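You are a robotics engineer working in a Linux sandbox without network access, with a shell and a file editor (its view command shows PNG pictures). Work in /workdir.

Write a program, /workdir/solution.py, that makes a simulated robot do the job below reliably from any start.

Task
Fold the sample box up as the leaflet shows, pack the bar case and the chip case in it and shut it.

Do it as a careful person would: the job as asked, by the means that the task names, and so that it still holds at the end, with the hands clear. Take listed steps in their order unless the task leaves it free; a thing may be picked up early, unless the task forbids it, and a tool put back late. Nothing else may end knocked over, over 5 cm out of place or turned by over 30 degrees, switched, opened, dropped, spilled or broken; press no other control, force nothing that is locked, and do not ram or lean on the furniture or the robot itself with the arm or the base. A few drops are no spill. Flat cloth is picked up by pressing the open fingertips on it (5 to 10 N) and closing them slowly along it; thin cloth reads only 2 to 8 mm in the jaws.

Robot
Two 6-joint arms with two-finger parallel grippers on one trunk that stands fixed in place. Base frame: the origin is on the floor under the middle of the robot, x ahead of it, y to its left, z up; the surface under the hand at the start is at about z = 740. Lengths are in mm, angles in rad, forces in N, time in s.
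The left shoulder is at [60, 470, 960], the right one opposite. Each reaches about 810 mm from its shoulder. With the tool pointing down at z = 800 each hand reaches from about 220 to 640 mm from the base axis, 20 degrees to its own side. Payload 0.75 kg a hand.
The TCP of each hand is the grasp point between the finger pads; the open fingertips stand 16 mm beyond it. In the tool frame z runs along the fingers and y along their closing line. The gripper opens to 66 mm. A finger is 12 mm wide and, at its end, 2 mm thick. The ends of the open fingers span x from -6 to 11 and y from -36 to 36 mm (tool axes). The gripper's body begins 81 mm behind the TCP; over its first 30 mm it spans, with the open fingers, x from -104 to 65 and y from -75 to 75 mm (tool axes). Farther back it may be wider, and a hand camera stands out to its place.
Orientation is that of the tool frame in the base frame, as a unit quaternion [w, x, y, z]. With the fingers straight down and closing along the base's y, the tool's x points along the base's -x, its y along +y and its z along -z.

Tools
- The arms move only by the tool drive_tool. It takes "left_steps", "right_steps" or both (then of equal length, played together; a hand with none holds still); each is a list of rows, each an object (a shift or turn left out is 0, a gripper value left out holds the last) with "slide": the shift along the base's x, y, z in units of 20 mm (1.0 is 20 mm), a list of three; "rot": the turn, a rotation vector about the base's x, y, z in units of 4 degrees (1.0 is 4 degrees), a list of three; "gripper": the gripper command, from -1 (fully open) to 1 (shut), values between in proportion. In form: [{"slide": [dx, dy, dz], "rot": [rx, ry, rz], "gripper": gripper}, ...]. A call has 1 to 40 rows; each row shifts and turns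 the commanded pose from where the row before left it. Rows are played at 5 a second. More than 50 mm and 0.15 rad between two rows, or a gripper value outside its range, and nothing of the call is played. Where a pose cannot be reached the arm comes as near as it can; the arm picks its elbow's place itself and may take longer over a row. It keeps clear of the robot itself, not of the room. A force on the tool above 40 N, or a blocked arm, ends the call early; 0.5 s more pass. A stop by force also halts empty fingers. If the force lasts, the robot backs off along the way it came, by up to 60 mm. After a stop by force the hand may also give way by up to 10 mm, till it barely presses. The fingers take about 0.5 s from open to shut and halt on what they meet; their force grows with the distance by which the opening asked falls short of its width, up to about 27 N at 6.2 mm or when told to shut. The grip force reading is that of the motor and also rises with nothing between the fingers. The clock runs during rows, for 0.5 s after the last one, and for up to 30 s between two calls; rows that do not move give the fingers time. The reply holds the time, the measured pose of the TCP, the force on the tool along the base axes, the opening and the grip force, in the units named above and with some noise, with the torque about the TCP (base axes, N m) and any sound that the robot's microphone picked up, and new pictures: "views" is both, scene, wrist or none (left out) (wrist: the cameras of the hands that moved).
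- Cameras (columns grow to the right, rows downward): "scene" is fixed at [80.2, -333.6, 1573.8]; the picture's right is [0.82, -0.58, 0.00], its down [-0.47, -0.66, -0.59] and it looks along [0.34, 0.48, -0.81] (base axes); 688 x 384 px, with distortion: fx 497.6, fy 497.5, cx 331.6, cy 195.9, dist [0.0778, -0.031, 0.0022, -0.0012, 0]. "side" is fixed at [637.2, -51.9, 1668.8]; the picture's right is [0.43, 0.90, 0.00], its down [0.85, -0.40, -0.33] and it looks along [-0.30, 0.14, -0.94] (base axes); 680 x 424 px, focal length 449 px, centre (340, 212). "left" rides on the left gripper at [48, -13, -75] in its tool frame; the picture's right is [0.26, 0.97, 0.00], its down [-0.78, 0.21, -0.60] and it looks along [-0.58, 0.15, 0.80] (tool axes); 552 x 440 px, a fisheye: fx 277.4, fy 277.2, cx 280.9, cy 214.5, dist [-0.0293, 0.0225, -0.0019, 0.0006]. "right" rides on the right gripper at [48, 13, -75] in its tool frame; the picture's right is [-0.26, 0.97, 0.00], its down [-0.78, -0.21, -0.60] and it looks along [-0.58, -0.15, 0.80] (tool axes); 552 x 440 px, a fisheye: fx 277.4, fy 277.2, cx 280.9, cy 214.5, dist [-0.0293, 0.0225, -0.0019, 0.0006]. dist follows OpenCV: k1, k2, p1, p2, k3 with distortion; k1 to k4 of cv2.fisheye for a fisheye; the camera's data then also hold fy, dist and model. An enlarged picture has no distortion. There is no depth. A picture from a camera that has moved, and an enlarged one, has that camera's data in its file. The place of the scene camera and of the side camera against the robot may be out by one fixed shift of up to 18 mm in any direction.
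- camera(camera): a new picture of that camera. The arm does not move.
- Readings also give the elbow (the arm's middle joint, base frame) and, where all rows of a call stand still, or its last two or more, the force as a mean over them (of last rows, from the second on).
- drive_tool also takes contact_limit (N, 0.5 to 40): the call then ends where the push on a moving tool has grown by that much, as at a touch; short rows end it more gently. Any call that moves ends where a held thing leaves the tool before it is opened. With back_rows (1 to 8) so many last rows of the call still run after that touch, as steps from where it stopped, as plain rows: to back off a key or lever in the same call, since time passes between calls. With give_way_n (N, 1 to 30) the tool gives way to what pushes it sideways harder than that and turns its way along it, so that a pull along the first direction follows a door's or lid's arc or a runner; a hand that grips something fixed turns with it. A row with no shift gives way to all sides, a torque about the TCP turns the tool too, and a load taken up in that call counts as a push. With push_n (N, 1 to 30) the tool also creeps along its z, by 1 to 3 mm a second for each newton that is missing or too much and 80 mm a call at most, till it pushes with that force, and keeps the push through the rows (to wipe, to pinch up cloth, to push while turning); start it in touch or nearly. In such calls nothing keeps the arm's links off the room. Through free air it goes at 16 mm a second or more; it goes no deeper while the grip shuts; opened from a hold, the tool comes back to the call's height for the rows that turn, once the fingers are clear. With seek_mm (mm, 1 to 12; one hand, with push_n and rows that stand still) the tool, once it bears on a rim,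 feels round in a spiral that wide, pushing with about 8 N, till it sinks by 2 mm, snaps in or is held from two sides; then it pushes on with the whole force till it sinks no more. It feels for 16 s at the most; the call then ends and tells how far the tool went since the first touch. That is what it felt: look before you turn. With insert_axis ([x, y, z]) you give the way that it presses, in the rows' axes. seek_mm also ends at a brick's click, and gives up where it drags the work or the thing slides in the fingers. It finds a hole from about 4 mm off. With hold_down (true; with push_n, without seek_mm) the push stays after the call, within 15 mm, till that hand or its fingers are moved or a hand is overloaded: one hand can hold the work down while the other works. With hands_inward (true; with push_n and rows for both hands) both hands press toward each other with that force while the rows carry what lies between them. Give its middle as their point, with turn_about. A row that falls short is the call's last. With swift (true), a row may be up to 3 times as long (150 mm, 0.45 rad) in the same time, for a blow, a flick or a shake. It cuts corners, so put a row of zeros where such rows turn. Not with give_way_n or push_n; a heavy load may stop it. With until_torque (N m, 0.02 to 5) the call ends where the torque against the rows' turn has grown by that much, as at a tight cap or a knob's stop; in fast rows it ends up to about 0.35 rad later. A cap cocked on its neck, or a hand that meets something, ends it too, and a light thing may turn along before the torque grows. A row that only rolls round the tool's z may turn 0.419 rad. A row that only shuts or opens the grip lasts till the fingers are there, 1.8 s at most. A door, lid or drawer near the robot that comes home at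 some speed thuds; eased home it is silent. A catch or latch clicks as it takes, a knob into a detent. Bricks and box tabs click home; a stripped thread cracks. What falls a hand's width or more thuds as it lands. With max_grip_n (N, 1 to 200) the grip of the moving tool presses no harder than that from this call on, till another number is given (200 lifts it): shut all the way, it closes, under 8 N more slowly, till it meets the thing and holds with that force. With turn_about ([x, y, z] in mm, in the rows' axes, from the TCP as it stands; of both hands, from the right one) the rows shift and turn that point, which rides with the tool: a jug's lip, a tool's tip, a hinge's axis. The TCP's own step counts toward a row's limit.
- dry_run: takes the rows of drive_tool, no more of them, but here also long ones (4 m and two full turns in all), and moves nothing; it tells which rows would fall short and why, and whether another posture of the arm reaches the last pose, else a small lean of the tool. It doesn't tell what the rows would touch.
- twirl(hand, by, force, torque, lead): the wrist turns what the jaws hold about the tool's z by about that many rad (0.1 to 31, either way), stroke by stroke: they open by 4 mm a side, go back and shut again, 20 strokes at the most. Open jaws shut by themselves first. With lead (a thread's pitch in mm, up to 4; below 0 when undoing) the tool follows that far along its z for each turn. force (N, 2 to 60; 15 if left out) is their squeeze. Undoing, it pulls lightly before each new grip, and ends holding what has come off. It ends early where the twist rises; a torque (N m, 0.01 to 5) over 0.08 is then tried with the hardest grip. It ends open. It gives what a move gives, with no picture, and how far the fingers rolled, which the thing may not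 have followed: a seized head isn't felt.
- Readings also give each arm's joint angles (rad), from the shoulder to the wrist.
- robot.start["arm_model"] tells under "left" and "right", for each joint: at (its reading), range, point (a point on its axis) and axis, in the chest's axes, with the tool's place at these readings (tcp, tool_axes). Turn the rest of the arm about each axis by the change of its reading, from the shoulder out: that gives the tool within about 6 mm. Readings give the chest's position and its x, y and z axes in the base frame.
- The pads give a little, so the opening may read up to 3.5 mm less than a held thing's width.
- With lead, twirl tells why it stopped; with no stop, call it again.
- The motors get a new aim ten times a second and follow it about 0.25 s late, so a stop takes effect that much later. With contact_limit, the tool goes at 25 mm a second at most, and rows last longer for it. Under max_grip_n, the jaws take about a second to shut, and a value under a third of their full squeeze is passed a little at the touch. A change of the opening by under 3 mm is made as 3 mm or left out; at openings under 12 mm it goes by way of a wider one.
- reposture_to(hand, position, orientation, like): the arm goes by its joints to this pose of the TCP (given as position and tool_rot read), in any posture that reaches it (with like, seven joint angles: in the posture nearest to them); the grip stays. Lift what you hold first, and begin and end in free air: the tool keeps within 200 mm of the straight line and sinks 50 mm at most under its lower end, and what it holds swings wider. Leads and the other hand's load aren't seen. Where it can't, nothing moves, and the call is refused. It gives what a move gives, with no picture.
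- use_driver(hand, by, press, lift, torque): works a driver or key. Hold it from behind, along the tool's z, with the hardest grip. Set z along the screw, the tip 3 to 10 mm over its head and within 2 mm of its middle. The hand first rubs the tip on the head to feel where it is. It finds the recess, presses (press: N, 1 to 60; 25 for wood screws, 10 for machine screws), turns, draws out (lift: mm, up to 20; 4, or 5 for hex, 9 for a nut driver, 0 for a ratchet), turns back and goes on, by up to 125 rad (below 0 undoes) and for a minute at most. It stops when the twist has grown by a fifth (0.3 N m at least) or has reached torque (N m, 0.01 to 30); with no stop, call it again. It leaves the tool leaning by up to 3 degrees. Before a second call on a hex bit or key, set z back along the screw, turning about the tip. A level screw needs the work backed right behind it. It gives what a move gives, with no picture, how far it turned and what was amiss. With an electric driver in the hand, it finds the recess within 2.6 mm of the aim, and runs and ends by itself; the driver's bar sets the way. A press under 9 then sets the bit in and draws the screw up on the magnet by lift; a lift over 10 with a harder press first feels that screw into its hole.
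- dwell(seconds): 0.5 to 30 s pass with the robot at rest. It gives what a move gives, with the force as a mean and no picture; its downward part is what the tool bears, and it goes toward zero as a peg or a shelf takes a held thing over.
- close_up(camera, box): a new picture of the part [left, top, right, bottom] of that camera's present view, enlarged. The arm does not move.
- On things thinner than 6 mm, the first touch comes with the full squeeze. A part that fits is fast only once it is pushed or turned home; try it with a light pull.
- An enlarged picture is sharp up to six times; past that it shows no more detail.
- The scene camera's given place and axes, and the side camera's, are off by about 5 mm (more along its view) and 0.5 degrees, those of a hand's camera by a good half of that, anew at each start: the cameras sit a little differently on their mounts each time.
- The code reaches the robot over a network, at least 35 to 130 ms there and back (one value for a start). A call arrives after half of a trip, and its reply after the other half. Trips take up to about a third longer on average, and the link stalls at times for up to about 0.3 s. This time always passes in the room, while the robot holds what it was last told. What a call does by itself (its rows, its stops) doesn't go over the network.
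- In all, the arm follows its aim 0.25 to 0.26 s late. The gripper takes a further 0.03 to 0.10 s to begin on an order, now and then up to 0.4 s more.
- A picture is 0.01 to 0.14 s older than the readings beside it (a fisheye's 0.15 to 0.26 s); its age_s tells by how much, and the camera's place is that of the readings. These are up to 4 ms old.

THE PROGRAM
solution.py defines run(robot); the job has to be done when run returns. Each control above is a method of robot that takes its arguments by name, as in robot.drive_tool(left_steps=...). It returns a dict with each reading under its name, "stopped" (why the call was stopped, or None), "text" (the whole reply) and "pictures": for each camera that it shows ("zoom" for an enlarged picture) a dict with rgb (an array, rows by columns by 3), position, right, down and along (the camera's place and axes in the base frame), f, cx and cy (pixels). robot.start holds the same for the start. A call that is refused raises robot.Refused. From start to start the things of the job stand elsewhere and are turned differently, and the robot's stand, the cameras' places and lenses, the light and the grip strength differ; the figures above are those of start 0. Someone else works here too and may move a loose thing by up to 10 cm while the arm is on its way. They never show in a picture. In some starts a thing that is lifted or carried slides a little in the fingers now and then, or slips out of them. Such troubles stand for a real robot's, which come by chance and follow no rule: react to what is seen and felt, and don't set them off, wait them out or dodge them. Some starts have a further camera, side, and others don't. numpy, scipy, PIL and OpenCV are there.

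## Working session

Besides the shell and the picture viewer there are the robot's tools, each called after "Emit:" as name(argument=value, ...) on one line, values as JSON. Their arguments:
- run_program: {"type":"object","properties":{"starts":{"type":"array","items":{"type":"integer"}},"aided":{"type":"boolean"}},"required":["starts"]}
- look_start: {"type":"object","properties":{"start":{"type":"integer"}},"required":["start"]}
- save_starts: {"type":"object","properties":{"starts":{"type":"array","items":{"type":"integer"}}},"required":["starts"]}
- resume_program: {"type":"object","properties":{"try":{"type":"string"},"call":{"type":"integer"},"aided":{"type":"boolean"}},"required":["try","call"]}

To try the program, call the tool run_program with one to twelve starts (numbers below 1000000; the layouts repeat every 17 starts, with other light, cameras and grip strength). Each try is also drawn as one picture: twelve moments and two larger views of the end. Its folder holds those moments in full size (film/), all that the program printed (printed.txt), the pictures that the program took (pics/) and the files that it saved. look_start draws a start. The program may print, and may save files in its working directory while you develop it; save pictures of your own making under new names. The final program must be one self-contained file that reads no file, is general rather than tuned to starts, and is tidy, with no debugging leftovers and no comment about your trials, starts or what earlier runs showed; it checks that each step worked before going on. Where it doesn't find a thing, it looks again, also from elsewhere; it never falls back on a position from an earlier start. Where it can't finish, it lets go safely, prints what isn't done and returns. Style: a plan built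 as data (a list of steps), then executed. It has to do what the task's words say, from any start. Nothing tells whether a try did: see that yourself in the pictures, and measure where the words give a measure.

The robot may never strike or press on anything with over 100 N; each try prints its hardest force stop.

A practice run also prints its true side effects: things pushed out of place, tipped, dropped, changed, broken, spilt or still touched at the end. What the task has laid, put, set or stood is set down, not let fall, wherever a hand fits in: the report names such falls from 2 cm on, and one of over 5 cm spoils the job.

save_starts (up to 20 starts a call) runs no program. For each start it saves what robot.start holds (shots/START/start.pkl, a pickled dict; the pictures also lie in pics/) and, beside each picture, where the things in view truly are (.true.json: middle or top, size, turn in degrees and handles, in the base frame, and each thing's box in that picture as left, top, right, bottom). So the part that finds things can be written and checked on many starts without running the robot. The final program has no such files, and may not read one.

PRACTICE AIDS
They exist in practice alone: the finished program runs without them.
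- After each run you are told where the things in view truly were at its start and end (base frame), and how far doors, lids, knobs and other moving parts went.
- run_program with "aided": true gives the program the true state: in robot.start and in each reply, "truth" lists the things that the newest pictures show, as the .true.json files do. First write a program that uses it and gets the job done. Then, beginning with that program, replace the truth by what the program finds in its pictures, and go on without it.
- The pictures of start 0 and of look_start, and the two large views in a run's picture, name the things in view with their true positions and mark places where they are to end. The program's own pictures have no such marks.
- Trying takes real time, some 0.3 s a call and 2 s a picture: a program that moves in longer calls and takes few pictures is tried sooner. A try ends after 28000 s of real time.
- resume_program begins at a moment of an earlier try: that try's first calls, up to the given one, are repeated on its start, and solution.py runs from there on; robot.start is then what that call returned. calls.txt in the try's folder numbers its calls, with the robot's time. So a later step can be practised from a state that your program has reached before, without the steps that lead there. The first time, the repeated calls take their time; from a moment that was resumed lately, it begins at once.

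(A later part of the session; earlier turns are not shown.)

Emit:
run_program(starts=[93,311,312,313,314,315,316,5321,70015,420000,808080,999983], aided=false)

```text
start 93: the program ran to its end; ended at 152 s after 102 calls; force stops 0; side effects: none; picture: runs/083_start93/film.png
truly, at the start (base frame, mm): sample box middle [306.0, 80.0, 741.0], turned -22.0 degrees; bar case middle [371.0, -176.0, 748.0], turned 140.0 degrees; sample box inside top [307.0, 81.0, 743.0], turned -22.0 degrees; chip case middle [514.0, -49.0, 748.0], turned -119.0 degrees; sample box lid middle [368.0, 234.0, 741.0], turned to -0.0 degrees (shut 90.0, open 0.0); sample box back wall middle [338.0, 159.0, 741.0], turned to -0.0 degrees (shut 90.0, open 0.0); sample box right front ear middle [368.0, -34.0, 741.0], turned to -0.0 degrees (shut 90.0, open 0.0); sample box right lid wing middle [450.0, 204.0, 741.0], turned to 0.0 degrees (shut 90.0, open 0.0); sample box right back ear middle [430.0, 119.0, 741.0], turned to 0.0 degrees (shut 90.0, open 0.0); sample box left lid wing middle [288.0, 269.0, 741.0], turned to 0.0 degrees (shut 90.0, open 0.0); sample box lid flap middle [396.0, 304.0, 741.0], turned to -0.0 degrees (shut 90.0, open 0.0); sample box left back ear middle [244.0, 194.0, 741.0], turned to 0.0 degrees (shut 90.0, open 0.0); sample box inner wall middle [250.0, -60.0, 741.0], turned to -0.0 degrees (shut 90.0, open 0.0); sample box wall top middle [262.0, -30.0, 741.0], turned to -0.0 degrees (shut 90.0, open 0.0); sample box right side middle [399.0, 42.0, 741.0], turned to -0.0 degrees (shut 90.0, open 0.0); sample box front wall middle [274.0, 0.0, 741.0], turned to -0.0 degrees (shut 90.0, open 0.0)
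truly, at the end (base frame, mm): sample box middle [306.0, 80.0, 741.0], turned -22.0 degrees; bar case middle [371.0, -176.0, 748.0], turned 140.0 degrees; sample box inside top [307.0, 81.0, 743.0], turned -22.0 degrees; chip case middle [514.0, -49.0, 748.0], turned -119.0 degrees; sample box left lid wing middle [288.0, 269.0, 741.0], turned to 0.0 degrees (shut 90.0, open 0.0); sample box lid flap middle [396.0, 304.0, 741.0], turned to -0.0 degrees (shut 90.0, open 0.0); sample box lid middle [368.0, 234.0, 741.0], turned to -0.0 degrees (shut 90.0, open 0.0); sample box left back ear middle [244.0, 194.0, 741.0], turned to 0.0 degrees (shut 90.0, open 0.0); sample box back wall middle [338.0, 159.0, 741.0], turned to -0.0 degrees (shut 90.0, open 0.0); sample box right lid wing middle [450.0, 204.0, 741.0], turned to 0.0 degrees (shut 90.0, open 0.0); sample box right back ear middle [430.0, 119.0, 741.0], turned to 0.0 degrees (shut 90.0, open 0.0); sample box left side middle [213.0, 117.0, 741.0], turned to -0.0 degrees (shut 90.0, open 0.0); leaflet middle [634.0, 246.0, 873.0], turned -77.0 degrees; sample box inner wall middle [250.0, -60.0, 741.0], turned to -0.0 degrees (shut 90.0, open 0.0); sample box right side middle [399.0, 42.0, 741.0], turned to -0.0 degrees (shut 90.0, open 0.0); sample box right front ear middle [368.0, -34.0, 741.0], turned to -0.0 degrees (shut 90.0, open 0.0)
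truly, parts that move: sample box lid turns from 90 (shut) to 0 (open) degrees: -0 at the start, -0 to -0 on the way, -0 at the end; sample box back wall turns from 90 (shut) to 0 (open) degrees: -0 at the start, -0 to -0 on the way, -0 at the end; sample box right front ear turns from 90 (shut) to 0 (open) degrees: -0 at the start, -0 to -0 on the way, -0 at the end; sample box right lid wing turns from 90 (shut) to 0 (open) degrees: 0 at the start, 0 to 0 on the way, 0 at the end; sample box right back ear turns from 90 (shut) to 0 (open) degrees: 0 at the start, 0 to 0 on the way, 0 at the end; sample box left lid wing turns from 90 (shut) to 0 (open) degrees: 0 at the start, 0 to 0 on the way, 0 at the end; sample box lid flap turns from 90 (shut) to 0 (open) degrees: -0 at the start, -0 to -0 on the way, -0 at the end; sample box left back ear turns from 90 (shut) to 0 (open) degrees: 0 at the start, 0 to 0 on the way, 0 at the end
find the blank: the right hand does not see the blank clearly
find the blank: the right hand does not see the blank clearly
find the blank: the right hand does not see the blank clearly
find the blank: the right hand does not see the blank clearly
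find the blank: the right hand does not see the blank clearly
Not done: find the blank; set the bar case aside; set the chip case aside; bring the blank between the hands; learn the errors of both hands; fold up the near side; draw the box nearer; fold up the far side; fold in the near back ear; fold in the far back ear; fold in the far front ear; fold in the near front ear; raise the front wall; roll in the inner wall; seat the tabs; raise the back wall; fold in the far wing; fold in the near wing; fold in the flap; pack the bar case; pack the chip case; shut the box

start 311: the program ran to its end; ended at 1025 s after 549 calls; force stops 0; side effects: none; picture: runs/083_start311/film.png
truly, at the start (base frame, mm): sample box middle [378.0, 77.0, 741.0], turned 33.0 degrees; bar case middle [264.0, -126.0, 748.0], turned 172.0 degrees; sample box inside top [377.0, 78.0, 743.0], turned 33.0 degrees; chip case middle [366.0, -234.0, 748.0], turned -71.0 degrees; sample box left side middle [294.0, 22.0, 741.0], turned to -0.0 degrees (shut 90.0, open 0.0); sample box left back ear middle [249.0, 91.0, 741.0], turned to 0.0 degrees (shut 90.0, open 0.0); sample box left front ear middle [339.0, -47.0, 741.0], turned to -0.0 degrees (shut 90.0, open 0.0); sample box back wall middle [331.0, 149.0, 741.0], turned to -0.0 degrees (shut 90.0, open 0.0); sample box left lid wing middle [213.0, 171.0, 741.0], turned to 0.0 degrees (shut 90.0, open 0.0); sample box front wall middle [425.0, 5.0, 741.0], turned to -0.0 degrees (shut 90.0, open 0.0); sample box lid middle [287.0, 216.0, 741.0], turned to -0.0 degrees (shut 90.0, open 0.0); sample box inner wall middle [460.0, -49.0, 741.0], turned to -0.0 degrees (shut 90.0, open 0.0); sample box wall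 top middle [442.0, -22.0, 741.0], turned to -0.0 degrees (shut 90.0, open 0.0); sample box right side middle [462.0, 132.0, 741.0], turned to -0.0 degrees (shut 90.0, open 0.0); sample box right back ear middle [417.0, 201.0, 741.0], turned to 0.0 degrees (shut 90.0, open 0.0); sample box right lid wing middle [359.0, 266.0, 741.0], turned to 0.0 degrees (shut 90.0, open 0.0)
truly, at the end (base frame, mm): sample box middle [371.0, -15.0, 741.0], turned 5.0 degrees; bar case middle [369.0, -12.0, 751.0], turned 5.0 degrees; sample box inside top [371.0, -13.0, 743.0], turned 5.0 degrees; chip case middle [370.0, -13.0, 767.0], turned 5.0 degrees; sample box wall top middle [375.0, -68.0, 799.0], turned to 93.6 degrees (shut 90.0, open 0.0); sample box left front ear middle [333.0, -72.0, 771.0], turned to 89.6 degrees (shut 90.0, open 0.0); sample box front wall middle [375.0, -72.0, 771.0], turned to 89.5 degrees (shut 90.0, open 0.0); sample box inner wall middle [375.0, -65.0, 770.0], turned to 85.6 degrees (shut 90.0, open 0.0); sample box lid flap middle [374.0, -60.0, 770.0], turned to 85.2 degrees (shut 90.0, open 0.0); sample box right front ear middle [417.0, -65.0, 771.0], turned to 89.6 degrees (shut 90.0, open 0.0); sample box back wall middle [366.0, 42.0, 771.0], turned to 88.0 degrees (shut 90.0, open 0.0); sample box left back ear middle [324.0, 34.0, 771.0], turned to 90.2 degrees (shut 90.0, open 0.0); sample box right back ear middle [408.0, 41.0, 771.0], turned to 90.3 degrees (shut 90.0, open 0.0); sample box lid middle [370.0, -8.0, 797.0], turned to 94.7 degrees (shut 90.0, open 0.0); sample box left side middle [299.0, -21.0, 771.0], turned to 89.8 degrees (shut 90.0, open 0.0); sample box left lid wing middle [305.0, -15.0, 777.0], turned to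 95.1 degrees (shut 90.0, open 0.0)
truly, parts that move: sample box left side turns from 90 (shut) to 0 (open) degrees: -0 at the start, -0 to 147.5 on the way, 89.8 at the end; sample box left back ear turns from 90 (shut) to 0 (open) degrees: 0 at the start, -25.8 to 153.7 on the way, 90.2 at the end; sample box left front ear turns from 90 (shut) to 0 (open) degrees: -0 at the start, -25.6 to 153.3 on the way, 89.6 at the end; sample box back wall turns from 90 (shut) to 0 (open) degrees: -0 at the start, -0.6 to 90.5 on the way, 88 at the end; sample box left lid wing turns from 90 (shut) to 0 (open) degrees: 0 at the start, 0 to 160.4 on the way, 95.1 at the end; sample box front wall turns from 90 (shut) to 0 (open) degrees: -0 at the start, -3.6 to 90.5 on the way, 89.5 at the end; sample box lid turns from 90 (shut) to 0 (open) degrees: -0 at the start, -0.3 to 94.7 on the way, 94.7 at the end; sample box inner wall turns from 90 (shut) to 0 (open) degrees: -0 at the start, -0 to 105.1 on the way, 85.6 at the end
The box is folded, packed and shut.

start 312: the program ran to its end; ended at 953 s after 511 calls; force stops 0; side effects: none; picture: runs/083_start312/film.png
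truly, at the start (base frame, mm): sample box middle [306.0, 83.0, 741.0], turned 29.0 degrees; bar case middle [277.0, -234.0, 748.0], turned 40.0 degrees; sample box inside top [305.0, 85.0, 743.0], turned 29.0 degrees; chip case middle [403.0, -196.0, 748.0], turned 48.0 degrees; sample box inner wall middle [380.0, -47.0, 741.0], turned to -0.0 degrees (shut 90.0, open 0.0); sample box wall top middle [364.0, -19.0, 741.0], turned to -0.0 degrees (shut 90.0, open 0.0); sample box left front ear middle [259.0, -38.0, 741.0], turned to -0.0 degrees (shut 90.0, open 0.0); sample box back wall middle [264.0, 158.0, 741.0], turned to -0.0 degrees (shut 90.0, open 0.0); sample box front wall middle [348.0, 9.0, 741.0], turned to -0.0 degrees (shut 90.0, open 0.0); sample box left side middle [219.0, 34.0, 741.0], turned to -0.0 degrees (shut 90.0, open 0.0); sample box left back ear middle [178.0, 106.0, 741.0], turned to 0.0 degrees (shut 90.0, open 0.0); sample box right side middle [394.0, 133.0, 741.0], turned to -0.0 degrees (shut 90.0, open 0.0); sample box right back ear middle [353.0, 205.0, 741.0], turned to 0.0 degrees (shut 90.0, open 0.0); sample box lid middle [224.0, 228.0, 741.0], turned to -0.0 degrees (shut 90.0, open 0.0); sample box left lid wing middle [147.0, 188.0, 741.0], turned to 0.0 degrees (shut 90.0, open 0.0); sample box right front ear middle [434.0, 61.0, 741.0], turned to -0.0 degrees (shut 90.0, open 0.0)
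truly, at the end (base frame, mm): sample box middle [361.0, -15.0, 741.0], turned 2.0 degrees; bar case middle [361.0, -13.0, 751.0], turned -176.0 degrees; sample box inside top [360.0, -13.0, 743.0], turned 2.0 degrees; chip case middle [363.0, -11.0, 767.0], turned -177.0 degrees; sample box wall top middle [362.0, -68.0, 799.0], turned to 94.5 degrees (shut 90.0, open 0.0); sample box left front ear middle [320.0, -70.0, 771.0], turned to 89.6 degrees (shut 90.0, open 0.0); sample box front wall middle [362.0, -72.0, 771.0], turned to 89.5 degrees (shut 90.0, open 0.0); sample box inner wall middle [362.0, -65.0, 770.0], turned to 84.8 degrees (shut 90.0, open 0.0); sample box lid flap middle [362.0, -60.0, 770.0], turned to 85.1 degrees (shut 90.0, open 0.0); sample box right front ear middle [404.0, -67.0, 771.0], turned to 89.6 degrees (shut 90.0, open 0.0); sample box back wall middle [359.0, 43.0, 771.0], turned to 88.0 degrees (shut 90.0, open 0.0); sample box left back ear middle [317.0, 37.0, 771.0], turned to 89.7 degrees (shut 90.0, open 0.0); sample box right back ear middle [401.0, 40.0, 771.0], turned to 89.7 degrees (shut 90.0, open 0.0); sample box lid middle [360.0, -8.0, 797.0], turned to 94.7 degrees (shut 90.0, open 0.0); sample box left side middle [289.0, -17.0, 771.0], turned to 89.9 degrees (shut 90.0, open 0.0); sample box left lid wing middle [295.0, -12.0, 777.0], turned to 95.2 degrees (shut 90.0, open 0.0)
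truly, parts that move: sample box inner wall turns from 90 (shut) to 0 (open) degrees: -0 at the start, -0 to 108.6 on the way, 84.8 at the end; sample box wall top turns from 90 (shut) to 0 (open) degrees: -0 at the start, -0.8 to 96.7 on the way, 94.5 at the end; sample box left front ear turns from 90 (shut) to 0 (open) degrees: -0 at the start, -28.6 to 153.4 on the way, 89.6 at the end; sample box back wall turns from 90 (shut) to 0 (open) degrees: -0 at the start, -0.5 to 90.5 on the way, 88 at the end; sample box front wall turns from 90 (shut) to 0 (open) degrees: -0 at the start, -7 to 90.5 on the way, 89.5 at the end; sample box left side turns from 90 (shut) to 0 (open) degrees: -0 at the start, -0 to 148.9 on the way, 89.9 at the end; sample box left back ear turns from 90 (shut) to 0 (open) degrees: 0 at the start, -29 to 153.1 on the way, 89.7 at the end; sample box right side turns from 90 (shut) to 0 (open) degrees: -0 at the start, -0 to 144 on the way, 89.9 at the end
The box is folded, packed and shut.

start 313: the program ran to its end; ended at 933 s after 504 calls; force stops 0; side effects: none; picture: runs/083_start313/film.png
truly, at the start (base frame, mm): sample box middle [364.0, 42.0, 741.0], turned 19.0 degrees; bar case middle [386.0, -187.0, 748.0], turned -135.0 degrees; sample box inside top [363.0, 43.0, 743.0], turned 19.0 degrees; chip case middle [572.0, -190.0, 748.0], turned -52.0 degrees; sample box left front ear middle [296.0, -69.0, 741.0], turned to -0.0 degrees (shut 90.0, open 0.0); sample box inner wall middle [413.0, -100.0, 741.0], turned to -0.0 degrees (shut 90.0, open 0.0); sample box wall top middle [402.0, -70.0, 741.0], turned to -0.0 degrees (shut 90.0, open 0.0); sample box front wall middle [392.0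, -39.0, 741.0], turned to -0.0 degrees (shut 90.0, open 0.0); sample box left side middle [269.0, 9.0, 741.0], turned to -0.0 degrees (shut 90.0, open 0.0); sample box left back ear middle [242.0, 87.0, 741.0], turned to 0.0 degrees (shut 90.0, open 0.0); sample box back wall middle [336.0, 123.0, 741.0], turned to -0.0 degrees (shut 90.0, open 0.0); sample box left lid wing middle [227.0, 173.0, 741.0], turned to 0.0 degrees (shut 90.0, open 0.0); sample box right front ear middle [486.0, -4.0, 741.0], turned to -0.0 degrees (shut 90.0, open 0.0); sample box lid middle [310.0, 199.0, 741.0], turned to -0.0 degrees (shut 90.0, open 0.0); sample box right back ear middle [432.0, 152.0, 741.0], turned to 0.0 degrees (shut 90.0, open 0.0); sample box right side middle [459.0, 74.0, 741.0], turned to -0.0 degrees (shut 90.0, open 0.0)
truly, at the end (base frame, mm): sample box middle [353.0, -16.0, 741.0], turned 4.0 degrees; bar case middle [350.0, -13.0, 751.0], turned 4.0 degrees; sample box inside top [353.0, -14.0, 743.0], turned 4.0 degrees; chip case middle [353.0, -10.0, 767.0], turned 4.0 degrees; sample box wall top middle [356.0, -69.0, 799.0], turned to 94.6 degrees (shut 90.0, open 0.0); sample box left front ear middle [314.0, -72.0, 771.0], turned to 89.6 degrees (shut 90.0, open 0.0); sample box front wall middle [357.0, -72.0, 771.0], turned to 89.6 degrees (shut 90.0, open 0.0); sample box inner wall middle [356.0, -65.0, 770.0], turned to 84.7 degrees (shut 90.0, open 0.0); sample box lid flap middle [356.0, -61.0, 770.0], turned to 85.0 degrees (shut 90.0, open 0.0); sample box right front ear middle [399.0, -66.0, 771.0], turned to 89.6 degrees (shut 90.0, open 0.0); sample box back wall middle [350.0, 42.0, 771.0], turned to 88.0 degrees (shut 90.0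, open 0.0); sample box left back ear middle [308.0, 35.0, 771.0], turned to 89.8 degrees (shut 90.0, open 0.0); sample box right back ear middle [392.0, 40.0, 771.0], turned to 89.8 degrees (shut 90.0, open 0.0); sample box lid middle [353.0, -9.0, 797.0], turned to 94.8 degrees (shut 90.0, open 0.0); sample box left side middle [282.0, -20.0, 771.0], turned to 89.8 degrees (shut 90.0, open 0.0); sample box left lid wing middle [287.0, -14.0, 777.0], turned to 93.2 degrees (shut 90.0, open 0.0)
truly, parts that move: sample box left front ear turns from 90 (shut) to 0 (open) degrees: -0 at the start, -27.3 to 152.7 on the way, 89.6 at the end; sample box inner wall turns from 90 (shut) to 0 (open) degrees: -0 at the start, -0 to 106.6 on the way, 84.7 at the end; sample box wall top turns from 90 (shut) to 0 (open) degrees: -0 at the start, -0.9 to 97.1 on the way, 94.6 at the end; sample box front wall turns from 90 (shut) to 0 (open) degrees: -0 at the start, -6.1 to 90.5 on the way, 89.6 at the end; sample box left side turns from 90 (shut) to 0 (open) degrees: -0 at the start, -0 to 148.1 on the way, 89.8 at the end; sample box left back ear turns from 90 (shut) to 0 (open) degrees: 0 at the start, -27.6 to 152.6 on the way, 89.8 at the end; sample box back wall turns from 90 (shut) to 0 (open) degrees: -0 at the start, -0.9 to 90.5 on the way, 88 at the end; sample box left lid wing turns from 90 (shut) to 0 (open) degrees: 0 at the start, 0 to 159.3 on the way, 93.2 at the end
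The box is folded, packed and shut.

start 314: the program ran to its end; ended at 993 s after 542 calls; force stops 0; side effects: none; picture: runs/083_start314/film.png
truly, at the start (base frame, mm): sample box middle [306.0, 80.0, 741.0], turned -22.0 degrees; bar case middle [371.0, -176.0, 748.0], turned 140.0 degrees; sample box inside top [307.0, 81.0, 743.0], turned -22.0 degrees; chip case middle [514.0, -49.0, 748.0], turned -119.0 degrees; sample box back wall middle [338.0, 159.0, 741.0], turned to -0.0 degrees (shut 90.0, open 0.0); sample box right side middle [399.0, 42.0, 741.0], turned to -0.0 degrees (shut 90.0, open 0.0); sample box right back ear middle [430.0, 119.0, 741.0], turned to 0.0 degrees (shut 90.0, open 0.0); sample box front wall middle [274.0, 0.0, 741.0], turned to -0.0 degrees (shut 90.0, open 0.0); sample box left side middle [213.0, 117.0, 741.0], turned to -0.0 degrees (shut 90.0, open 0.0); sample box left back ear middle [244.0, 194.0, 741.0], turned to 0.0 degrees (shut 90.0, open 0.0); sample box lid middle [368.0, 234.0, 741.0], turned to -0.0 degrees (shut 90.0, open 0.0); sample box right front ear middle [368.0, -35.0, 741.0], turned to -0.0 degrees (shut 90.0, open 0.0); sample box right lid wing middle [450.0, 204.0, 741.0], turned to 0.0 degrees (shut 90.0, open 0.0); sample box wall top middle [262.0, -30.0, 741.0], turned to -0.0 degrees (shut 90.0, open 0.0); sample box left front ear middle [182.0, 41.0, 741.0], turned to -0.0 degrees (shut 90.0, open 0.0); sample box left lid wing middle [288.0, 269.0, 741.0], turned to 0.0 degrees (shut 90.0, open 0.0)
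truly, at the end (base frame, mm): sample box middle [355.0, -17.0, 741.0], turned 1.0 degrees; bar case middle [348.0, -18.0, 751.0], turned -179.0 degrees; sample box inside top [355.0, -15.0, 743.0], turned 1.0 degrees; chip case middle [356.0, -21.0, 767.0], turned 2.0 degrees; sample box wall top middle [356.0, -70.0, 799.0], turned to 94.9 degrees (shut 90.0, open 0.0); sample box front wall middle [356.0, -73.0, 771.0], turned to 89.5 degrees (shut 90.0, open 0.0); sample box left front ear middle [314.0, -71.0, 771.0], turned to 89.6 degrees (shut 90.0, open 0.0); sample box lid flap middle [356.0, -62.0, 781.0], turned to 90.4 degrees (shut 90.0, open 0.0); sample box inner wall middle [356.0, -66.0, 770.0], turned to 84.4 degrees (shut 90.0, open 0.0); sample box right front ear middle [398.0, -69.0, 771.0], turned to 89.6 degrees (shut 90.0, open 0.0); sample box back wall middle [353.0, 41.0, 771.0], turned to 87.6 degrees (shut 90.0, open 0.0); sample box left back ear middle [311.0, 36.0, 771.0], turned to 89.5 degrees (shut 90.0, open 0.0); sample box lid middle [355.0, -9.0, 802.0], turned to 89.0 degrees (shut 90.0, open 0.0); sample box right back ear middle [396.0, 38.0, 771.0], turned to 89.5 degrees (shut 90.0, open 0.0); leaflet middle [634.0, 246.0, 873.0], turned -77.0 degrees; sample box left lid wing middle [290.0, -15.0, 783.0], turned to 95.0 degrees (shut 90.0, open 0.0)
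truly, parts that move: sample box back wall turns from 90 (shut) to 0 (open) degrees: -0 at the start, -0.5 to 90.5 on the way, 87.6 at the end; sample box right side turns from 90 (shut) to 0 (open) degrees: -0 at the start, -0 to 143.3 on the way, 89.8 at the end; sample box right back ear turns from 90 (shut) to 0 (open) degrees: 0 at the start, -14.3 to 154 on the way, 89.5 at the end; sample box front wall turns from 90 (shut) to 0 (open) degrees: -0 at the start, -3.2 to 90.5 on the way, 89.5 at the end; sample box left side turns from 90 (shut) to 0 (open) degrees: -0 at the start, -0 to 148.6 on the way, 89.8 at the end; sample box left back ear turns from 90 (shut) to 0 (open) degrees: 0 at the start, -27.8 to 153.7 on the way, 89.5 at the end; sample box lid turns from 90 (shut) to 0 (open) degrees: -0 at the start, -0.1 to 93.3 on the way, 89 at the end; sample box right front ear turns from 90 (shut) to 0 (open) degrees: -0 at the start, -14.1 to 154.3 on the way, 89.6 at the end
set the chip case aside: the chip case is not as it was
The box is folded, packed and shut.

start 315: the program ran to its end; ended at 1009 s after 522 calls; force stops 0; side effects: none; picture: runs/083_start315/film.png
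truly, at the start (base frame, mm): sample box middle [267.0, 46.0, 741.0], turned 36.0 degrees; bar case middle [317.0, -196.0, 748.0], turned -127.0 degrees; sample box inside top [266.0, 47.0, 743.0], turned 36.0 degrees; chip case middle [479.0, -71.0, 748.0], turned -40.0 degrees; sample box right side middle [349.0, 104.0, 741.0], turned to -0.0 degrees (shut 90.0, open 0.0); sample box right back ear middle [301.0, 171.0, 741.0], turned to 0.0 degrees (shut 90.0, open 0.0); sample box right front ear middle [397.0, 37.0, 741.0], turned to -0.0 degrees (shut 90.0, open 0.0); sample box inner wall middle [355.0, -76.0, 741.0], turned to -0.0 degrees (shut 90.0, open 0.0); sample box back wall middle [217.0, 115.0, 741.0], turned to -0.0 degrees (shut 90.0, open 0.0); sample box front wall middle [318.0, -24.0, 741.0], turned to -0.0 degrees (shut 90.0, open 0.0); sample box wall top middle [336.0, -50.0, 741.0], turned to -0.0 degrees (shut 90.0, open 0.0); sample box right lid wing middle [240.0, 234.0, 741.0], turned to 0.0 degrees (shut 90.0, open 0.0); sample box lid middle [171.0, 181.0, 741.0], turned to -0.0 degrees (shut 90.0, open 0.0); sample box left front ear middle [234.0, -80.0, 741.0], turned to -0.0 degrees (shut 90.0, open 0.0); sample box left side middle [186.0, -13.0, 741.0], turned to -0.0 degrees (shut 90.0, open 0.0); sample box left back ear middle [138.0, 54.0, 741.0], turned to 0.0 degrees (shut 90.0, open 0.0)
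truly, at the end (base frame, mm): sample box middle [355.0, -11.0, 742.0], turned 2.0 degrees; bar case middle [353.0, -10.0, 751.0], turned 1.0 degrees; sample box inside top [355.0, -10.0, 743.0], turned 2.0 degrees; chip case middle [355.0, -12.0, 767.0], turned -178.0 degrees; sample box wall top middle [356.0, -65.0, 799.0], turned to 94.9 degrees (shut 90.0, open 0.0); leaflet middle [597.0, 258.0, 873.0], turned -78.0 degrees; sample box front wall middle [356.0, -68.0, 771.0], turned to 89.5 degrees (shut 90.0, open 0.0); sample box left front ear middle [314.0, -66.0, 771.0], turned to 89.6 degrees (shut 90.0, open 0.0); sample box inner wall middle [356.0, -61.0, 770.0], turned to 84.4 degrees (shut 90.0, open 0.0); sample box right front ear middle [398.0, -64.0, 771.0], turned to 89.6 degrees (shut 90.0, open 0.0); sample box back wall middle [353.0, 46.0, 771.0], turned to 88.0 degrees (shut 90.0, open 0.0); sample box left back ear middle [311.0, 41.0, 771.0], turned to 89.5 degrees (shut 90.0, open 0.0); sample box right back ear middle [395.0, 43.0, 771.0], turned to 89.5 degrees (shut 90.0, open 0.0); sample box lid middle [355.0, -4.0, 797.0], turned to 94.3 degrees (shut 90.0, open 0.0); sample box left lid wing middle [289.0, -8.0, 777.0], turned to 94.4 degrees (shut 90.0, open 0.0); sample box left side middle [283.0, -13.0, 771.0], turned to 89.9 degrees (shut 90.0, open 0.0)
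truly, parts that move: sample box right side turns from 90 (shut) to 0 (open) degrees: -0 at the start, -0 to 144 on the way, 89.8 at the end; sample box right back ear turns from 90 (shut) to 0 (open) degrees: 0 at the start, -16.6 to 153.4 on the way, 89.5 at the end; sample box right front ear turns from 90 (shut) to 0 (open) degrees: -0 at the start, -16.4 to 153.5 on the way, 89.6 at the end; sample box inner wall turns from 90 (shut) to 0 (open) degrees: -0 at the start, -0 to 109.3 on the way, 84.4 at the end; sample box back wall turns from 90 (shut) to 0 (open) degrees: -0 at the start, -0.6 to 90.5 on the way, 88 at the end; sample box front wall turns from 90 (shut) to 0 (open) degrees: -0 at the start, -4.7 to 90.5 on the way, 89.5 at the end; sample box wall top turns from 90 (shut) to 0 (open) degrees: -0 at the start, -0.8 to 97.5 on the way, 94.9 at the end; sample box right lid wing turns from 90 (shut) to 0 (open) degrees: 0 at the start, 0 to 160 on the way, 94.9 at the end
The box is folded, packed and shut.

start 316: the program ran to its end; ended at 552 s after 305 calls; force stops 1, the hardest at 40 N; side effects: none; picture: runs/083_start316/film.png
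truly, at the start (base frame, mm): sample box middle [464.0, 90.0, 741.0], turned -26.0 degrees; bar case middle [354.0, -173.0, 748.0], turned -145.0 degrees; sample box inside top [465.0, 92.0, 743.0], turned -26.0 degrees; chip case middle [600.0, -103.0, 748.0], turned -177.0 degrees; sample box left back ear middle [410.0, 209.0, 741.0], turned to 0.0 degrees (shut 90.0, open 0.0); sample box left side middle [374.0, 134.0, 741.0], turned to -0.0 degrees (shut 90.0, open 0.0); sample box back wall middle [502.0, 168.0, 741.0], turned to -0.0 degrees (shut 90.0, open 0.0); sample box left front ear middle [338.0, 60.0, 741.0], turned to -0.0 degrees (shut 90.0, open 0.0); sample box left lid wing middle [460.0, 280.0, 741.0], turned to 0.0 degrees (shut 90.0, open 0.0); sample box lid middle [537.0, 240.0, 741.0], turned to -0.0 degrees (shut 90.0, open 0.0); sample box front wall middle [427.0, 13.0, 741.0], turned to -0.0 degrees (shut 90.0, open 0.0); sample box wall top middle [413.0, -16.0, 741.0], turned to -0.0 degrees (shut 90.0, open 0.0); sample box right back ear middle [591.0, 121.0, 741.0], turned to 0.0 degrees (shut 90.0, open 0.0); sample box right side middle [555.0, 46.0, 741.0], turned to -0.0 degrees (shut 90.0, open 0.0); sample box inner wall middle [399.0, -45.0, 741.0], turned to -0.0 degrees (shut 90.0, open 0.0); sample box lid flap middle [570.0, 308.0, 741.0], turned to -0.0 degrees (shut 90.0, open 0.0)
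truly, at the end (base frame, mm): sample box middle [379.0, 0.0, 742.0], turned 0.0 degrees; bar case middle [351.0, -373.0, 748.0], turned -91.0 degrees; sample box inside top [379.0, 2.0, 743.0], turned 0.0 degrees; chip case middle [503.0, -379.0, 748.0], turned -91.0 degrees; sample box lid flap middle [378.0, 242.0, 741.0], turned to 0.0 degrees (shut 90.0, open 0.0); sample box left lid wing middle [291.0, 169.0, 742.0], turned to 0.2 degrees (shut 90.0, open 0.0); sample box lid middle [378.0, 167.0, 742.0], turned to -0.0 degrees (shut 90.0, open 0.0); sample box inner wall middle [380.0, -150.0, 742.0], turned to 0.3 degrees (shut 90.0, open 0.0); sample box right lid wing middle [465.0, 170.0, 742.0], turned to 0.2 degrees (shut 90.0, open 0.0); sample box left back ear middle [290.0, 74.0, 773.0], turned to -44.9 degrees (shut 90.0, open 0.0); sample box wall top middle [379.0, -118.0, 742.0], turned to -0.2 degrees (shut 90.0, open 0.0); sample box left front ear middle [291.0, -74.0, 773.0], turned to -44.8 degrees (shut 90.0, open 0.0); sample box back wall middle [378.0, 86.0, 742.0], turned to 0.1 degrees (shut 90.0, open 0.0); sample box front wall middle [379.0, -86.0, 742.0], turned to -0.1 degrees (shut 90.0, open 0.0); sample box right back ear middle [479.0, 83.0, 742.0], turned to 0.3 degrees (shut 90.0, open 0.0); sample box right front ear middle [480.0, -82.0, 742.0], turned to 0.2 degrees (shut 90.0, open 0.0)
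truly, parts that move: sample box left back ear turns from 90 (shut) to 0 (open) degrees: 0 at the start, -78.8 to 0.3 on the way, -44.9 at the end; sample box left side turns from 90 (shut) to 0 (open) degrees: -0 at the start, -0 to 163.2 on the way, 97.3 at the end; sample box back wall turns from 90 (shut) to 0 (open) degrees: -0 at the start, -0 to 0.2 on the way, 0.1 at the end; sample box left front ear turns from 90 (shut) to 0 (open) degrees: -0 at the start, -78.8 to 0.2 on the way, -44.8 at the end; sample box left lid wing turns from 90 (shut) to 0 (open) degrees: 0 at the start, 0 to 0.2 on the way, 0.2 at the end; sample box lid turns from 90 (shut) to 0 (open) degrees: -0 at the start, -0.2 to 0.1 on the way, -0 at the end; sample box front wall turns from 90 (shut) to 0 (open) degrees: -0 at the start, -0.3 to 0.2 on the way, -0.1 at the end; sample box wall top turns from 90 (shut) to 0 (open) degrees: -0 at the start, -0.9 to -0 on the way, -0.2 at the end
set the bar case aside: stopped in row 5 (right hand): the held thing left the tool
fold up the near side: the near side stands at 77 degrees
fold up the near side: the near side stands at 72 degrees
fold up the near side: the near side stands at 59 degrees
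fold up the near side: stopped in row 2 (right hand): the force on the tool passed its limit at 40 N (the readings are from after the stop)
fold up the near side: the near side stands at 53 degrees
Not done: fold up the near side; draw the box nearer; fold up the far side; fold in the near back ear; fold in the far back ear; fold in the far front ear; fold in the near front ear; raise the front wall; roll in the inner wall; seat the tabs; raise the back wall; fold in the far wing; fold in the near wing; fold in the flap; pack the bar case; pack the chip case; shut the box

start 5321: the program ran to its end; ended at 950 s after 501 calls; force stops 0; side effects: none; picture: runs/083_start5321/film.png
truly, at the start (base frame, mm): sample box middle [482.0, 92.0, 741.0], turned -8.0 degrees; bar case middle [266.0, -41.0, 748.0], turned -122.0 degrees; sample box inside top [483.0, 94.0, 743.0], turned -8.0 degrees; chip case middle [425.0, -170.0, 748.0], turned -157.0 degrees; sample box left back ear middle [394.0, 188.0, 741.0], turned to 0.0 degrees (shut 90.0, open 0.0); sample box left side middle [383.0, 106.0, 741.0], turned to -0.0 degrees (shut 90.0, open 0.0); sample box back wall middle [494.0, 177.0, 741.0], turned to -0.0 degrees (shut 90.0, open 0.0); sample box left lid wing middle [420.0, 271.0, 741.0], turned to 0.0 degrees (shut 90.0, open 0.0); sample box left front ear middle [371.0, 24.0, 741.0], turned to -0.0 degrees (shut 90.0, open 0.0); sample box lid middle [505.0, 257.0, 741.0], turned to -0.0 degrees (shut 90.0, open 0.0); sample box front wall middle [471.0, 7.0, 741.0], turned to -0.0 degrees (shut 90.0, open 0.0); sample box wall top middle [466.0, -25.0, 741.0], turned to -0.0 degrees (shut 90.0, open 0.0); sample box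 inner wall middle [462.0, -57.0, 741.0], turned to -0.0 degrees (shut 90.0, open 0.0); sample box right back ear middle [593.0, 160.0, 741.0], turned to 0.0 degrees (shut 90.0, open 0.0); sample box right side middle [582.0, 78.0, 741.0], turned to -0.0 degrees (shut 90.0, open 0.0); sample box lid flap middle [516.0, 332.0, 741.0], turned to -0.0 degrees (shut 90.0, open 0.0)
truly, at the end (base frame, mm): sample box middle [358.0, -16.0, 742.0], turned 1.0 degrees; bar case middle [360.0, -11.0, 751.0], turned 1.0 degrees; sample box inside top [358.0, -14.0, 743.0], turned 1.0 degrees; chip case middle [360.0, -17.0, 767.0], turned 1.0 degrees; sample box wall top middle [359.0, -70.0, 799.0], turned to 94.9 degrees (shut 90.0, open 0.0); sample box front wall middle [359.0, -73.0, 771.0], turned to 89.5 degrees (shut 90.0, open 0.0); sample box left front ear middle [317.0, -70.0, 771.0], turned to 89.6 degrees (shut 90.0, open 0.0); sample box inner wall middle [359.0, -66.0, 770.0], turned to 84.3 degrees (shut 90.0, open 0.0); sample box lid flap middle [359.0, -61.0, 770.0], turned to 84.8 degrees (shut 90.0, open 0.0); sample box right front ear middle [401.0, -69.0, 771.0], turned to 89.6 degrees (shut 90.0, open 0.0); sample box back wall middle [358.0, 42.0, 771.0], turned to 88.0 degrees (shut 90.0, open 0.0); sample box left back ear middle [316.0, 37.0, 771.0], turned to 89.6 degrees (shut 90.0, open 0.0); sample box right back ear middle [400.0, 38.0, 771.0], turned to 89.7 degrees (shut 90.0, open 0.0); sample box lid middle [358.0, -9.0, 797.0], turned to 94.9 degrees (shut 90.0, open 0.0); sample box left side middle [287.0, -17.0, 771.0], turned to 89.8 degrees (shut 90.0, open 0.0); sample box left lid wing middle [292.0, -11.0, 777.0], turned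 to 93.0 degrees (shut 90.0, open 0.0)
truly, parts that move: sample box left back ear turns from 90 (shut) to 0 (open) degrees: 0 at the start, -26.9 to 154.1 on the way, 89.6 at the end; sample box left side turns from 90 (shut) to 0 (open) degrees: -0 at the start, -0 to 147.8 on the way, 89.8 at the end; sample box back wall turns from 90 (shut) to 0 (open) degrees: -0 at the start, -0.8 to 90.5 on the way, 88 at the end; sample box left lid wing turns from 90 (shut) to 0 (open) degrees: 0 at the start, 0 to 157.5 on the way, 93 at the end; sample box left front ear turns from 90 (shut) to 0 (open) degrees: -0 at the start, -26.6 to 153.3 on the way, 89.6 at the end; sample box lid turns from 90 (shut) to 0 (open) degrees: -0 at the start, -0.1 to 94.9 on the way, 94.9 at the end; sample box front wall turns from 90 (shut) to 0 (open) degrees: -0 at the start, -4.5 to 90.5 on the way, 89.5 at the end; sample box wall top turns from 90 (shut) to 0 (open) degrees: -0 at the start, -0.8 to 96.8 on the way, 94.9 at the end
The box is folded, packed and shut.

start 70015: the program ran to its end; ended at 1050 s after 564 calls; force stops 0; side effects: none; picture: runs/083_start70015/film.png
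truly, at the start (base frame, mm): sample box middle [267.0, 46.0, 741.0], turned 36.0 degrees; bar case middle [317.0, -196.0, 748.0], turned -127.0 degrees; sample box inside top [266.0, 47.0, 743.0], turned 36.0 degrees; chip case middle [479.0, -71.0, 748.0], turned -40.0 degrees; sample box inner wall middle [355.0, -76.0, 741.0], turned to -0.0 degrees (shut 90.0, open 0.0); sample box wall top middle [336.0, -50.0, 741.0], turned to -0.0 degrees (shut 90.0, open 0.0); sample box left front ear middle [234.0, -80.0, 741.0], turned to -0.0 degrees (shut 90.0, open 0.0); sample box front wall middle [318.0, -24.0, 741.0], turned to -0.0 degrees (shut 90.0, open 0.0); sample box back wall middle [217.0, 115.0, 741.0], turned to -0.0 degrees (shut 90.0, open 0.0); sample box right side middle [349.0, 104.0, 741.0], turned to -0.0 degrees (shut 90.0, open 0.0); sample box right back ear middle [301.0, 171.0, 741.0], turned to 0.0 degrees (shut 90.0, open 0.0); sample box right front ear middle [397.0, 37.0, 741.0], turned to -0.0 degrees (shut 90.0, open 0.0); sample box left side middle [186.0, -13.0, 741.0], turned to -0.0 degrees (shut 90.0, open 0.0); sample box left back ear middle [138.0, 54.0, 741.0], turned to 0.0 degrees (shut 90.0, open 0.0); sample box lid middle [171.0, 181.0, 741.0], turned to -0.0 degrees (shut 90.0, open 0.0); sample box right lid wing middle [240.0, 234.0, 741.0], turned to 0.0 degrees (shut 90.0, open 0.0)
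truly, at the end (base frame, mm): sample box middle [363.0, 2.0, 741.0], turned 0.0 degrees; bar case middle [360.0, 5.0, 751.0], turned 1.0 degrees; sample box inside top [363.0, 4.0, 743.0], turned 0.0 degrees; chip case middle [363.0, 4.0, 767.0], turned -179.0 degrees; sample box wall top middle [363.0, -51.0, 799.0], turned to 94.9 degrees (shut 90.0, open 0.0); leaflet middle [597.0, 258.0, 873.0], turned -78.0 degrees; sample box front wall middle [363.0, -55.0, 771.0], turned to 89.5 degrees (shut 90.0, open 0.0); sample box left front ear middle [321.0, -52.0, 771.0], turned to 89.6 degrees (shut 90.0, open 0.0); sample box back wall middle [363.0, 60.0, 771.0], turned to 88.0 degrees (shut 90.0, open 0.0); sample box left back ear middle [321.0, 55.0, 771.0], turned to 89.5 degrees (shut 90.0, open 0.0); sample box inner wall middle [363.0, -48.0, 770.0], turned to 84.4 degrees (shut 90.0, open 0.0); sample box right front ear middle [406.0, -51.0, 771.0], turned to 89.6 degrees (shut 90.0, open 0.0); sample box right back ear middle [405.0, 56.0, 771.0], turned to 89.5 degrees (shut 90.0, open 0.0); sample box lid middle [363.0, 9.0, 797.0], turned to 94.8 degrees (shut 90.0, open 0.0); sample box left lid wing middle [298.0, 7.0, 777.0], turned to 94.8 degrees (shut 90.0, open 0.0); sample box left side middle [291.0, 2.0, 771.0], turned to 89.8 degrees (shut 90.0, open 0.0)
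truly, parts that move: sample box inner wall turns from 90 (shut) to 0 (open) degrees: -0 at the start, -0 to 109.3 on the way, 84.4 at the end; sample box wall top turns from 90 (shut) to 0 (open) degrees: -0 at the start, -0.8 to 97.3 on the way, 94.9 at the end; sample box left front ear turns from 90 (shut) to 0 (open) degrees: -0 at the start, -28.3 to 153 on the way, 89.6 at the end; sample box front wall turns from 90 (shut) to 0 (open) degrees: -0 at the start, -2.1 to 90.5 on the way, 89.5 at the end; sample box back wall turns from 90 (shut) to 0 (open) degrees: -0 at the start, -0.5 to 90.5 on the way, 88 at the end; sample box right side turns from 90 (shut) to 0 (open) degrees: -0 at the start, -0 to 144.1 on the way, 89.8 at the end; sample box right back ear turns from 90 (shut) to 0 (open) degrees: 0 at the start, -16.8 to 154.3 on the way, 89.5 at the end; sample box right front ear turns from 90 (shut) to 0 (open) degrees: -0 at the start, -16.6 to 154.9 on the way, 89.6 at the end
The box is folded, packed and shut.

start 420000: the program ran to its end; ended at 913 s after 474 calls; force stops 0; side effects: none; picture: runs/083_start420000/film.png
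truly, at the start (base frame, mm): sample box middle [482.0, 217.0, 741.0], turned 162.0 degrees; bar case middle [377.0, -119.0, 748.0], turned 175.0 degrees; sample box inside top [482.0, 215.0, 743.0], turned 162.0 degrees; chip case middle [505.0, -125.0, 748.0], turned -88.0 degrees; sample box right side middle [387.0, 249.0, 741.0], turned to -0.0 degrees (shut 90.0, open 0.0); sample box lid flap middle [406.0, -13.0, 741.0], turned to -0.0 degrees (shut 90.0, open 0.0); sample box right back ear middle [361.0, 170.0, 741.0], turned to 0.0 degrees (shut 90.0, open 0.0); sample box right front ear middle [413.0, 327.0, 741.0], turned to -0.0 degrees (shut 90.0, open 0.0); sample box lid middle [430.0, 59.0, 741.0], turned to -0.0 degrees (shut 90.0, open 0.0); sample box right lid wing middle [346.0, 84.0, 741.0], turned to 0.0 degrees (shut 90.0, open 0.0); sample box back wall middle [455.0, 135.0, 741.0], turned to -0.0 degrees (shut 90.0, open 0.0); sample box front wall middle [509.0, 298.0, 741.0], turned to -0.0 degrees (shut 90.0, open 0.0); sample box left lid wing middle [511.0, 29.0, 741.0], turned to 0.0 degrees (shut 90.0, open 0.0); sample box wall top middle [520.0, 329.0, 741.0], turned to -0.0 degrees (shut 90.0, open 0.0); sample box inner wall middle [530.0, 359.0, 741.0], turned to -0.0 degrees (shut 90.0, open 0.0); sample box left side middle [578.0, 185.0, 741.0], turned to -0.0 degrees (shut 90.0, open 0.0)
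truly, at the end (base frame, mm): sample box middle [363.0, 11.0, 741.0], turned 175.0 degrees; bar case middle [360.0, 9.0, 751.0], turned -4.0 degrees; sample box inside top [363.0, 10.0, 743.0], turned 175.0 degrees; chip case middle [362.0, 11.0, 767.0], turned -5.0 degrees; sample box wall top middle [368.0, 65.0, 799.0], turned to 94.9 degrees (shut 90.0, open 0.0); sample box right front ear middle [326.0, 68.0, 771.0], turned to 89.6 degrees (shut 90.0, open 0.0); sample box front wall middle [368.0, 68.0, 771.0], turned to 89.5 degrees (shut 90.0, open 0.0); sample box inner wall middle [368.0, 61.0, 770.0], turned to 84.4 degrees (shut 90.0, open 0.0); sample box lid flap middle [367.0, 56.0, 769.0], turned to 84.6 degrees (shut 90.0, open 0.0); sample box left front ear middle [410.0, 61.0, 771.0], turned to 89.6 degrees (shut 90.0, open 0.0); sample box back wall middle [358.0, -46.0, 771.0], turned to 88.0 degrees (shut 90.0, open 0.0); sample box right back ear middle [316.0, -38.0, 771.0], turned to 89.5 degrees (shut 90.0, open 0.0); sample box left back ear middle [400.0, -46.0, 771.0], turned to 89.6 degrees (shut 90.0, open 0.0); sample box lid middle [363.0, 4.0, 797.0], turned to 95.2 degrees (shut 90.0, open 0.0); sample box right side middle [292.0, 18.0, 771.0], turned to 89.9 degrees (shut 90.0, open 0.0); sample box right lid wing middle [298.0, 11.0, 776.0], turned to 94.9 degrees (shut 90.0, open 0.0)
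truly, parts that move: sample box right side turns from 90 (shut) to 0 (open) degrees: -0 at the start, -0 to 148.8 on the way, 89.9 at the end; sample box lid flap turns from 90 (shut) to 0 (open) degrees: -0 at the start, -2.1 to 139.3 on the way, 84.6 at the end; sample box right back ear turns from 90 (shut) to 0 (open) degrees: 0 at the start, -28.4 to 153.2 on the way, 89.5 at the end; sample box right front ear turns from 90 (shut) to 0 (open) degrees: -0 at the start, -28.1 to 152.3 on the way, 89.6 at the end; sample box lid turns from 90 (shut) to 0 (open) degrees: -0 at the start, -0.8 to 95.2 on the way, 95.2 at the end; sample box right lid wing turns from 90 (shut) to 0 (open) degrees: 0 at the start, 0 to 160.1 on the way, 94.9 at the end; sample box back wall turns from 90 (shut) to 0 (open) degrees: -0 at the start, -0.5 to 90.5 on the way, 88 at the end; sample box front wall turns from 90 (shut) to 0 (open) degrees: -0 at the start, -5.5 to 90.5 on the way, 89.5 at the end
The box is folded, packed and shut.

start 808080: the program ran to its end; ended at 974 s after 544 calls; force stops 1, the hardest at 40 N; side effects: none; picture: runs/083_start808080/film.png
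truly, at the start (base frame, mm): sample box middle [371.0, 103.0, 741.0], turned -3.0 degrees; bar case middle [460.0, -229.0, 748.0], turned 35.0 degrees; sample box inside top [371.0, 105.0, 743.0], turned -3.0 degrees; chip case middle [613.0, -116.0, 748.0], turned 148.0 degrees; sample box inner wall middle [363.0, -47.0, 741.0], turned to -0.0 degrees (shut 90.0, open 0.0); sample box wall top middle [365.0, -15.0, 741.0], turned to -0.0 degrees (shut 90.0, open 0.0); sample box left side middle [271.0, 108.0, 741.0], turned to -0.0 degrees (shut 90.0, open 0.0); sample box left front ear middle [266.0, 26.0, 741.0], turned to -0.0 degrees (shut 90.0, open 0.0); sample box left back ear middle [275.0, 191.0, 741.0], turned to 0.0 degrees (shut 90.0, open 0.0); sample box front wall middle [367.0, 17.0, 741.0], turned to -0.0 degrees (shut 90.0, open 0.0); sample box right front ear middle [467.0, 15.0, 741.0], turned to -0.0 degrees (shut 90.0, open 0.0); sample box back wall middle [376.0, 189.0, 741.0], turned to -0.0 degrees (shut 90.0, open 0.0); sample box left lid wing middle [293.0, 276.0, 741.0], turned to 0.0 degrees (shut 90.0, open 0.0); sample box right side middle [472.0, 98.0, 741.0], turned to -0.0 degrees (shut 90.0, open 0.0); sample box lid middle [380.0, 269.0, 741.0], turned to -0.0 degrees (shut 90.0, open 0.0); sample box right back ear middle [476.0, 180.0, 741.0], turned to 0.0 degrees (shut 90.0, open 0.0)
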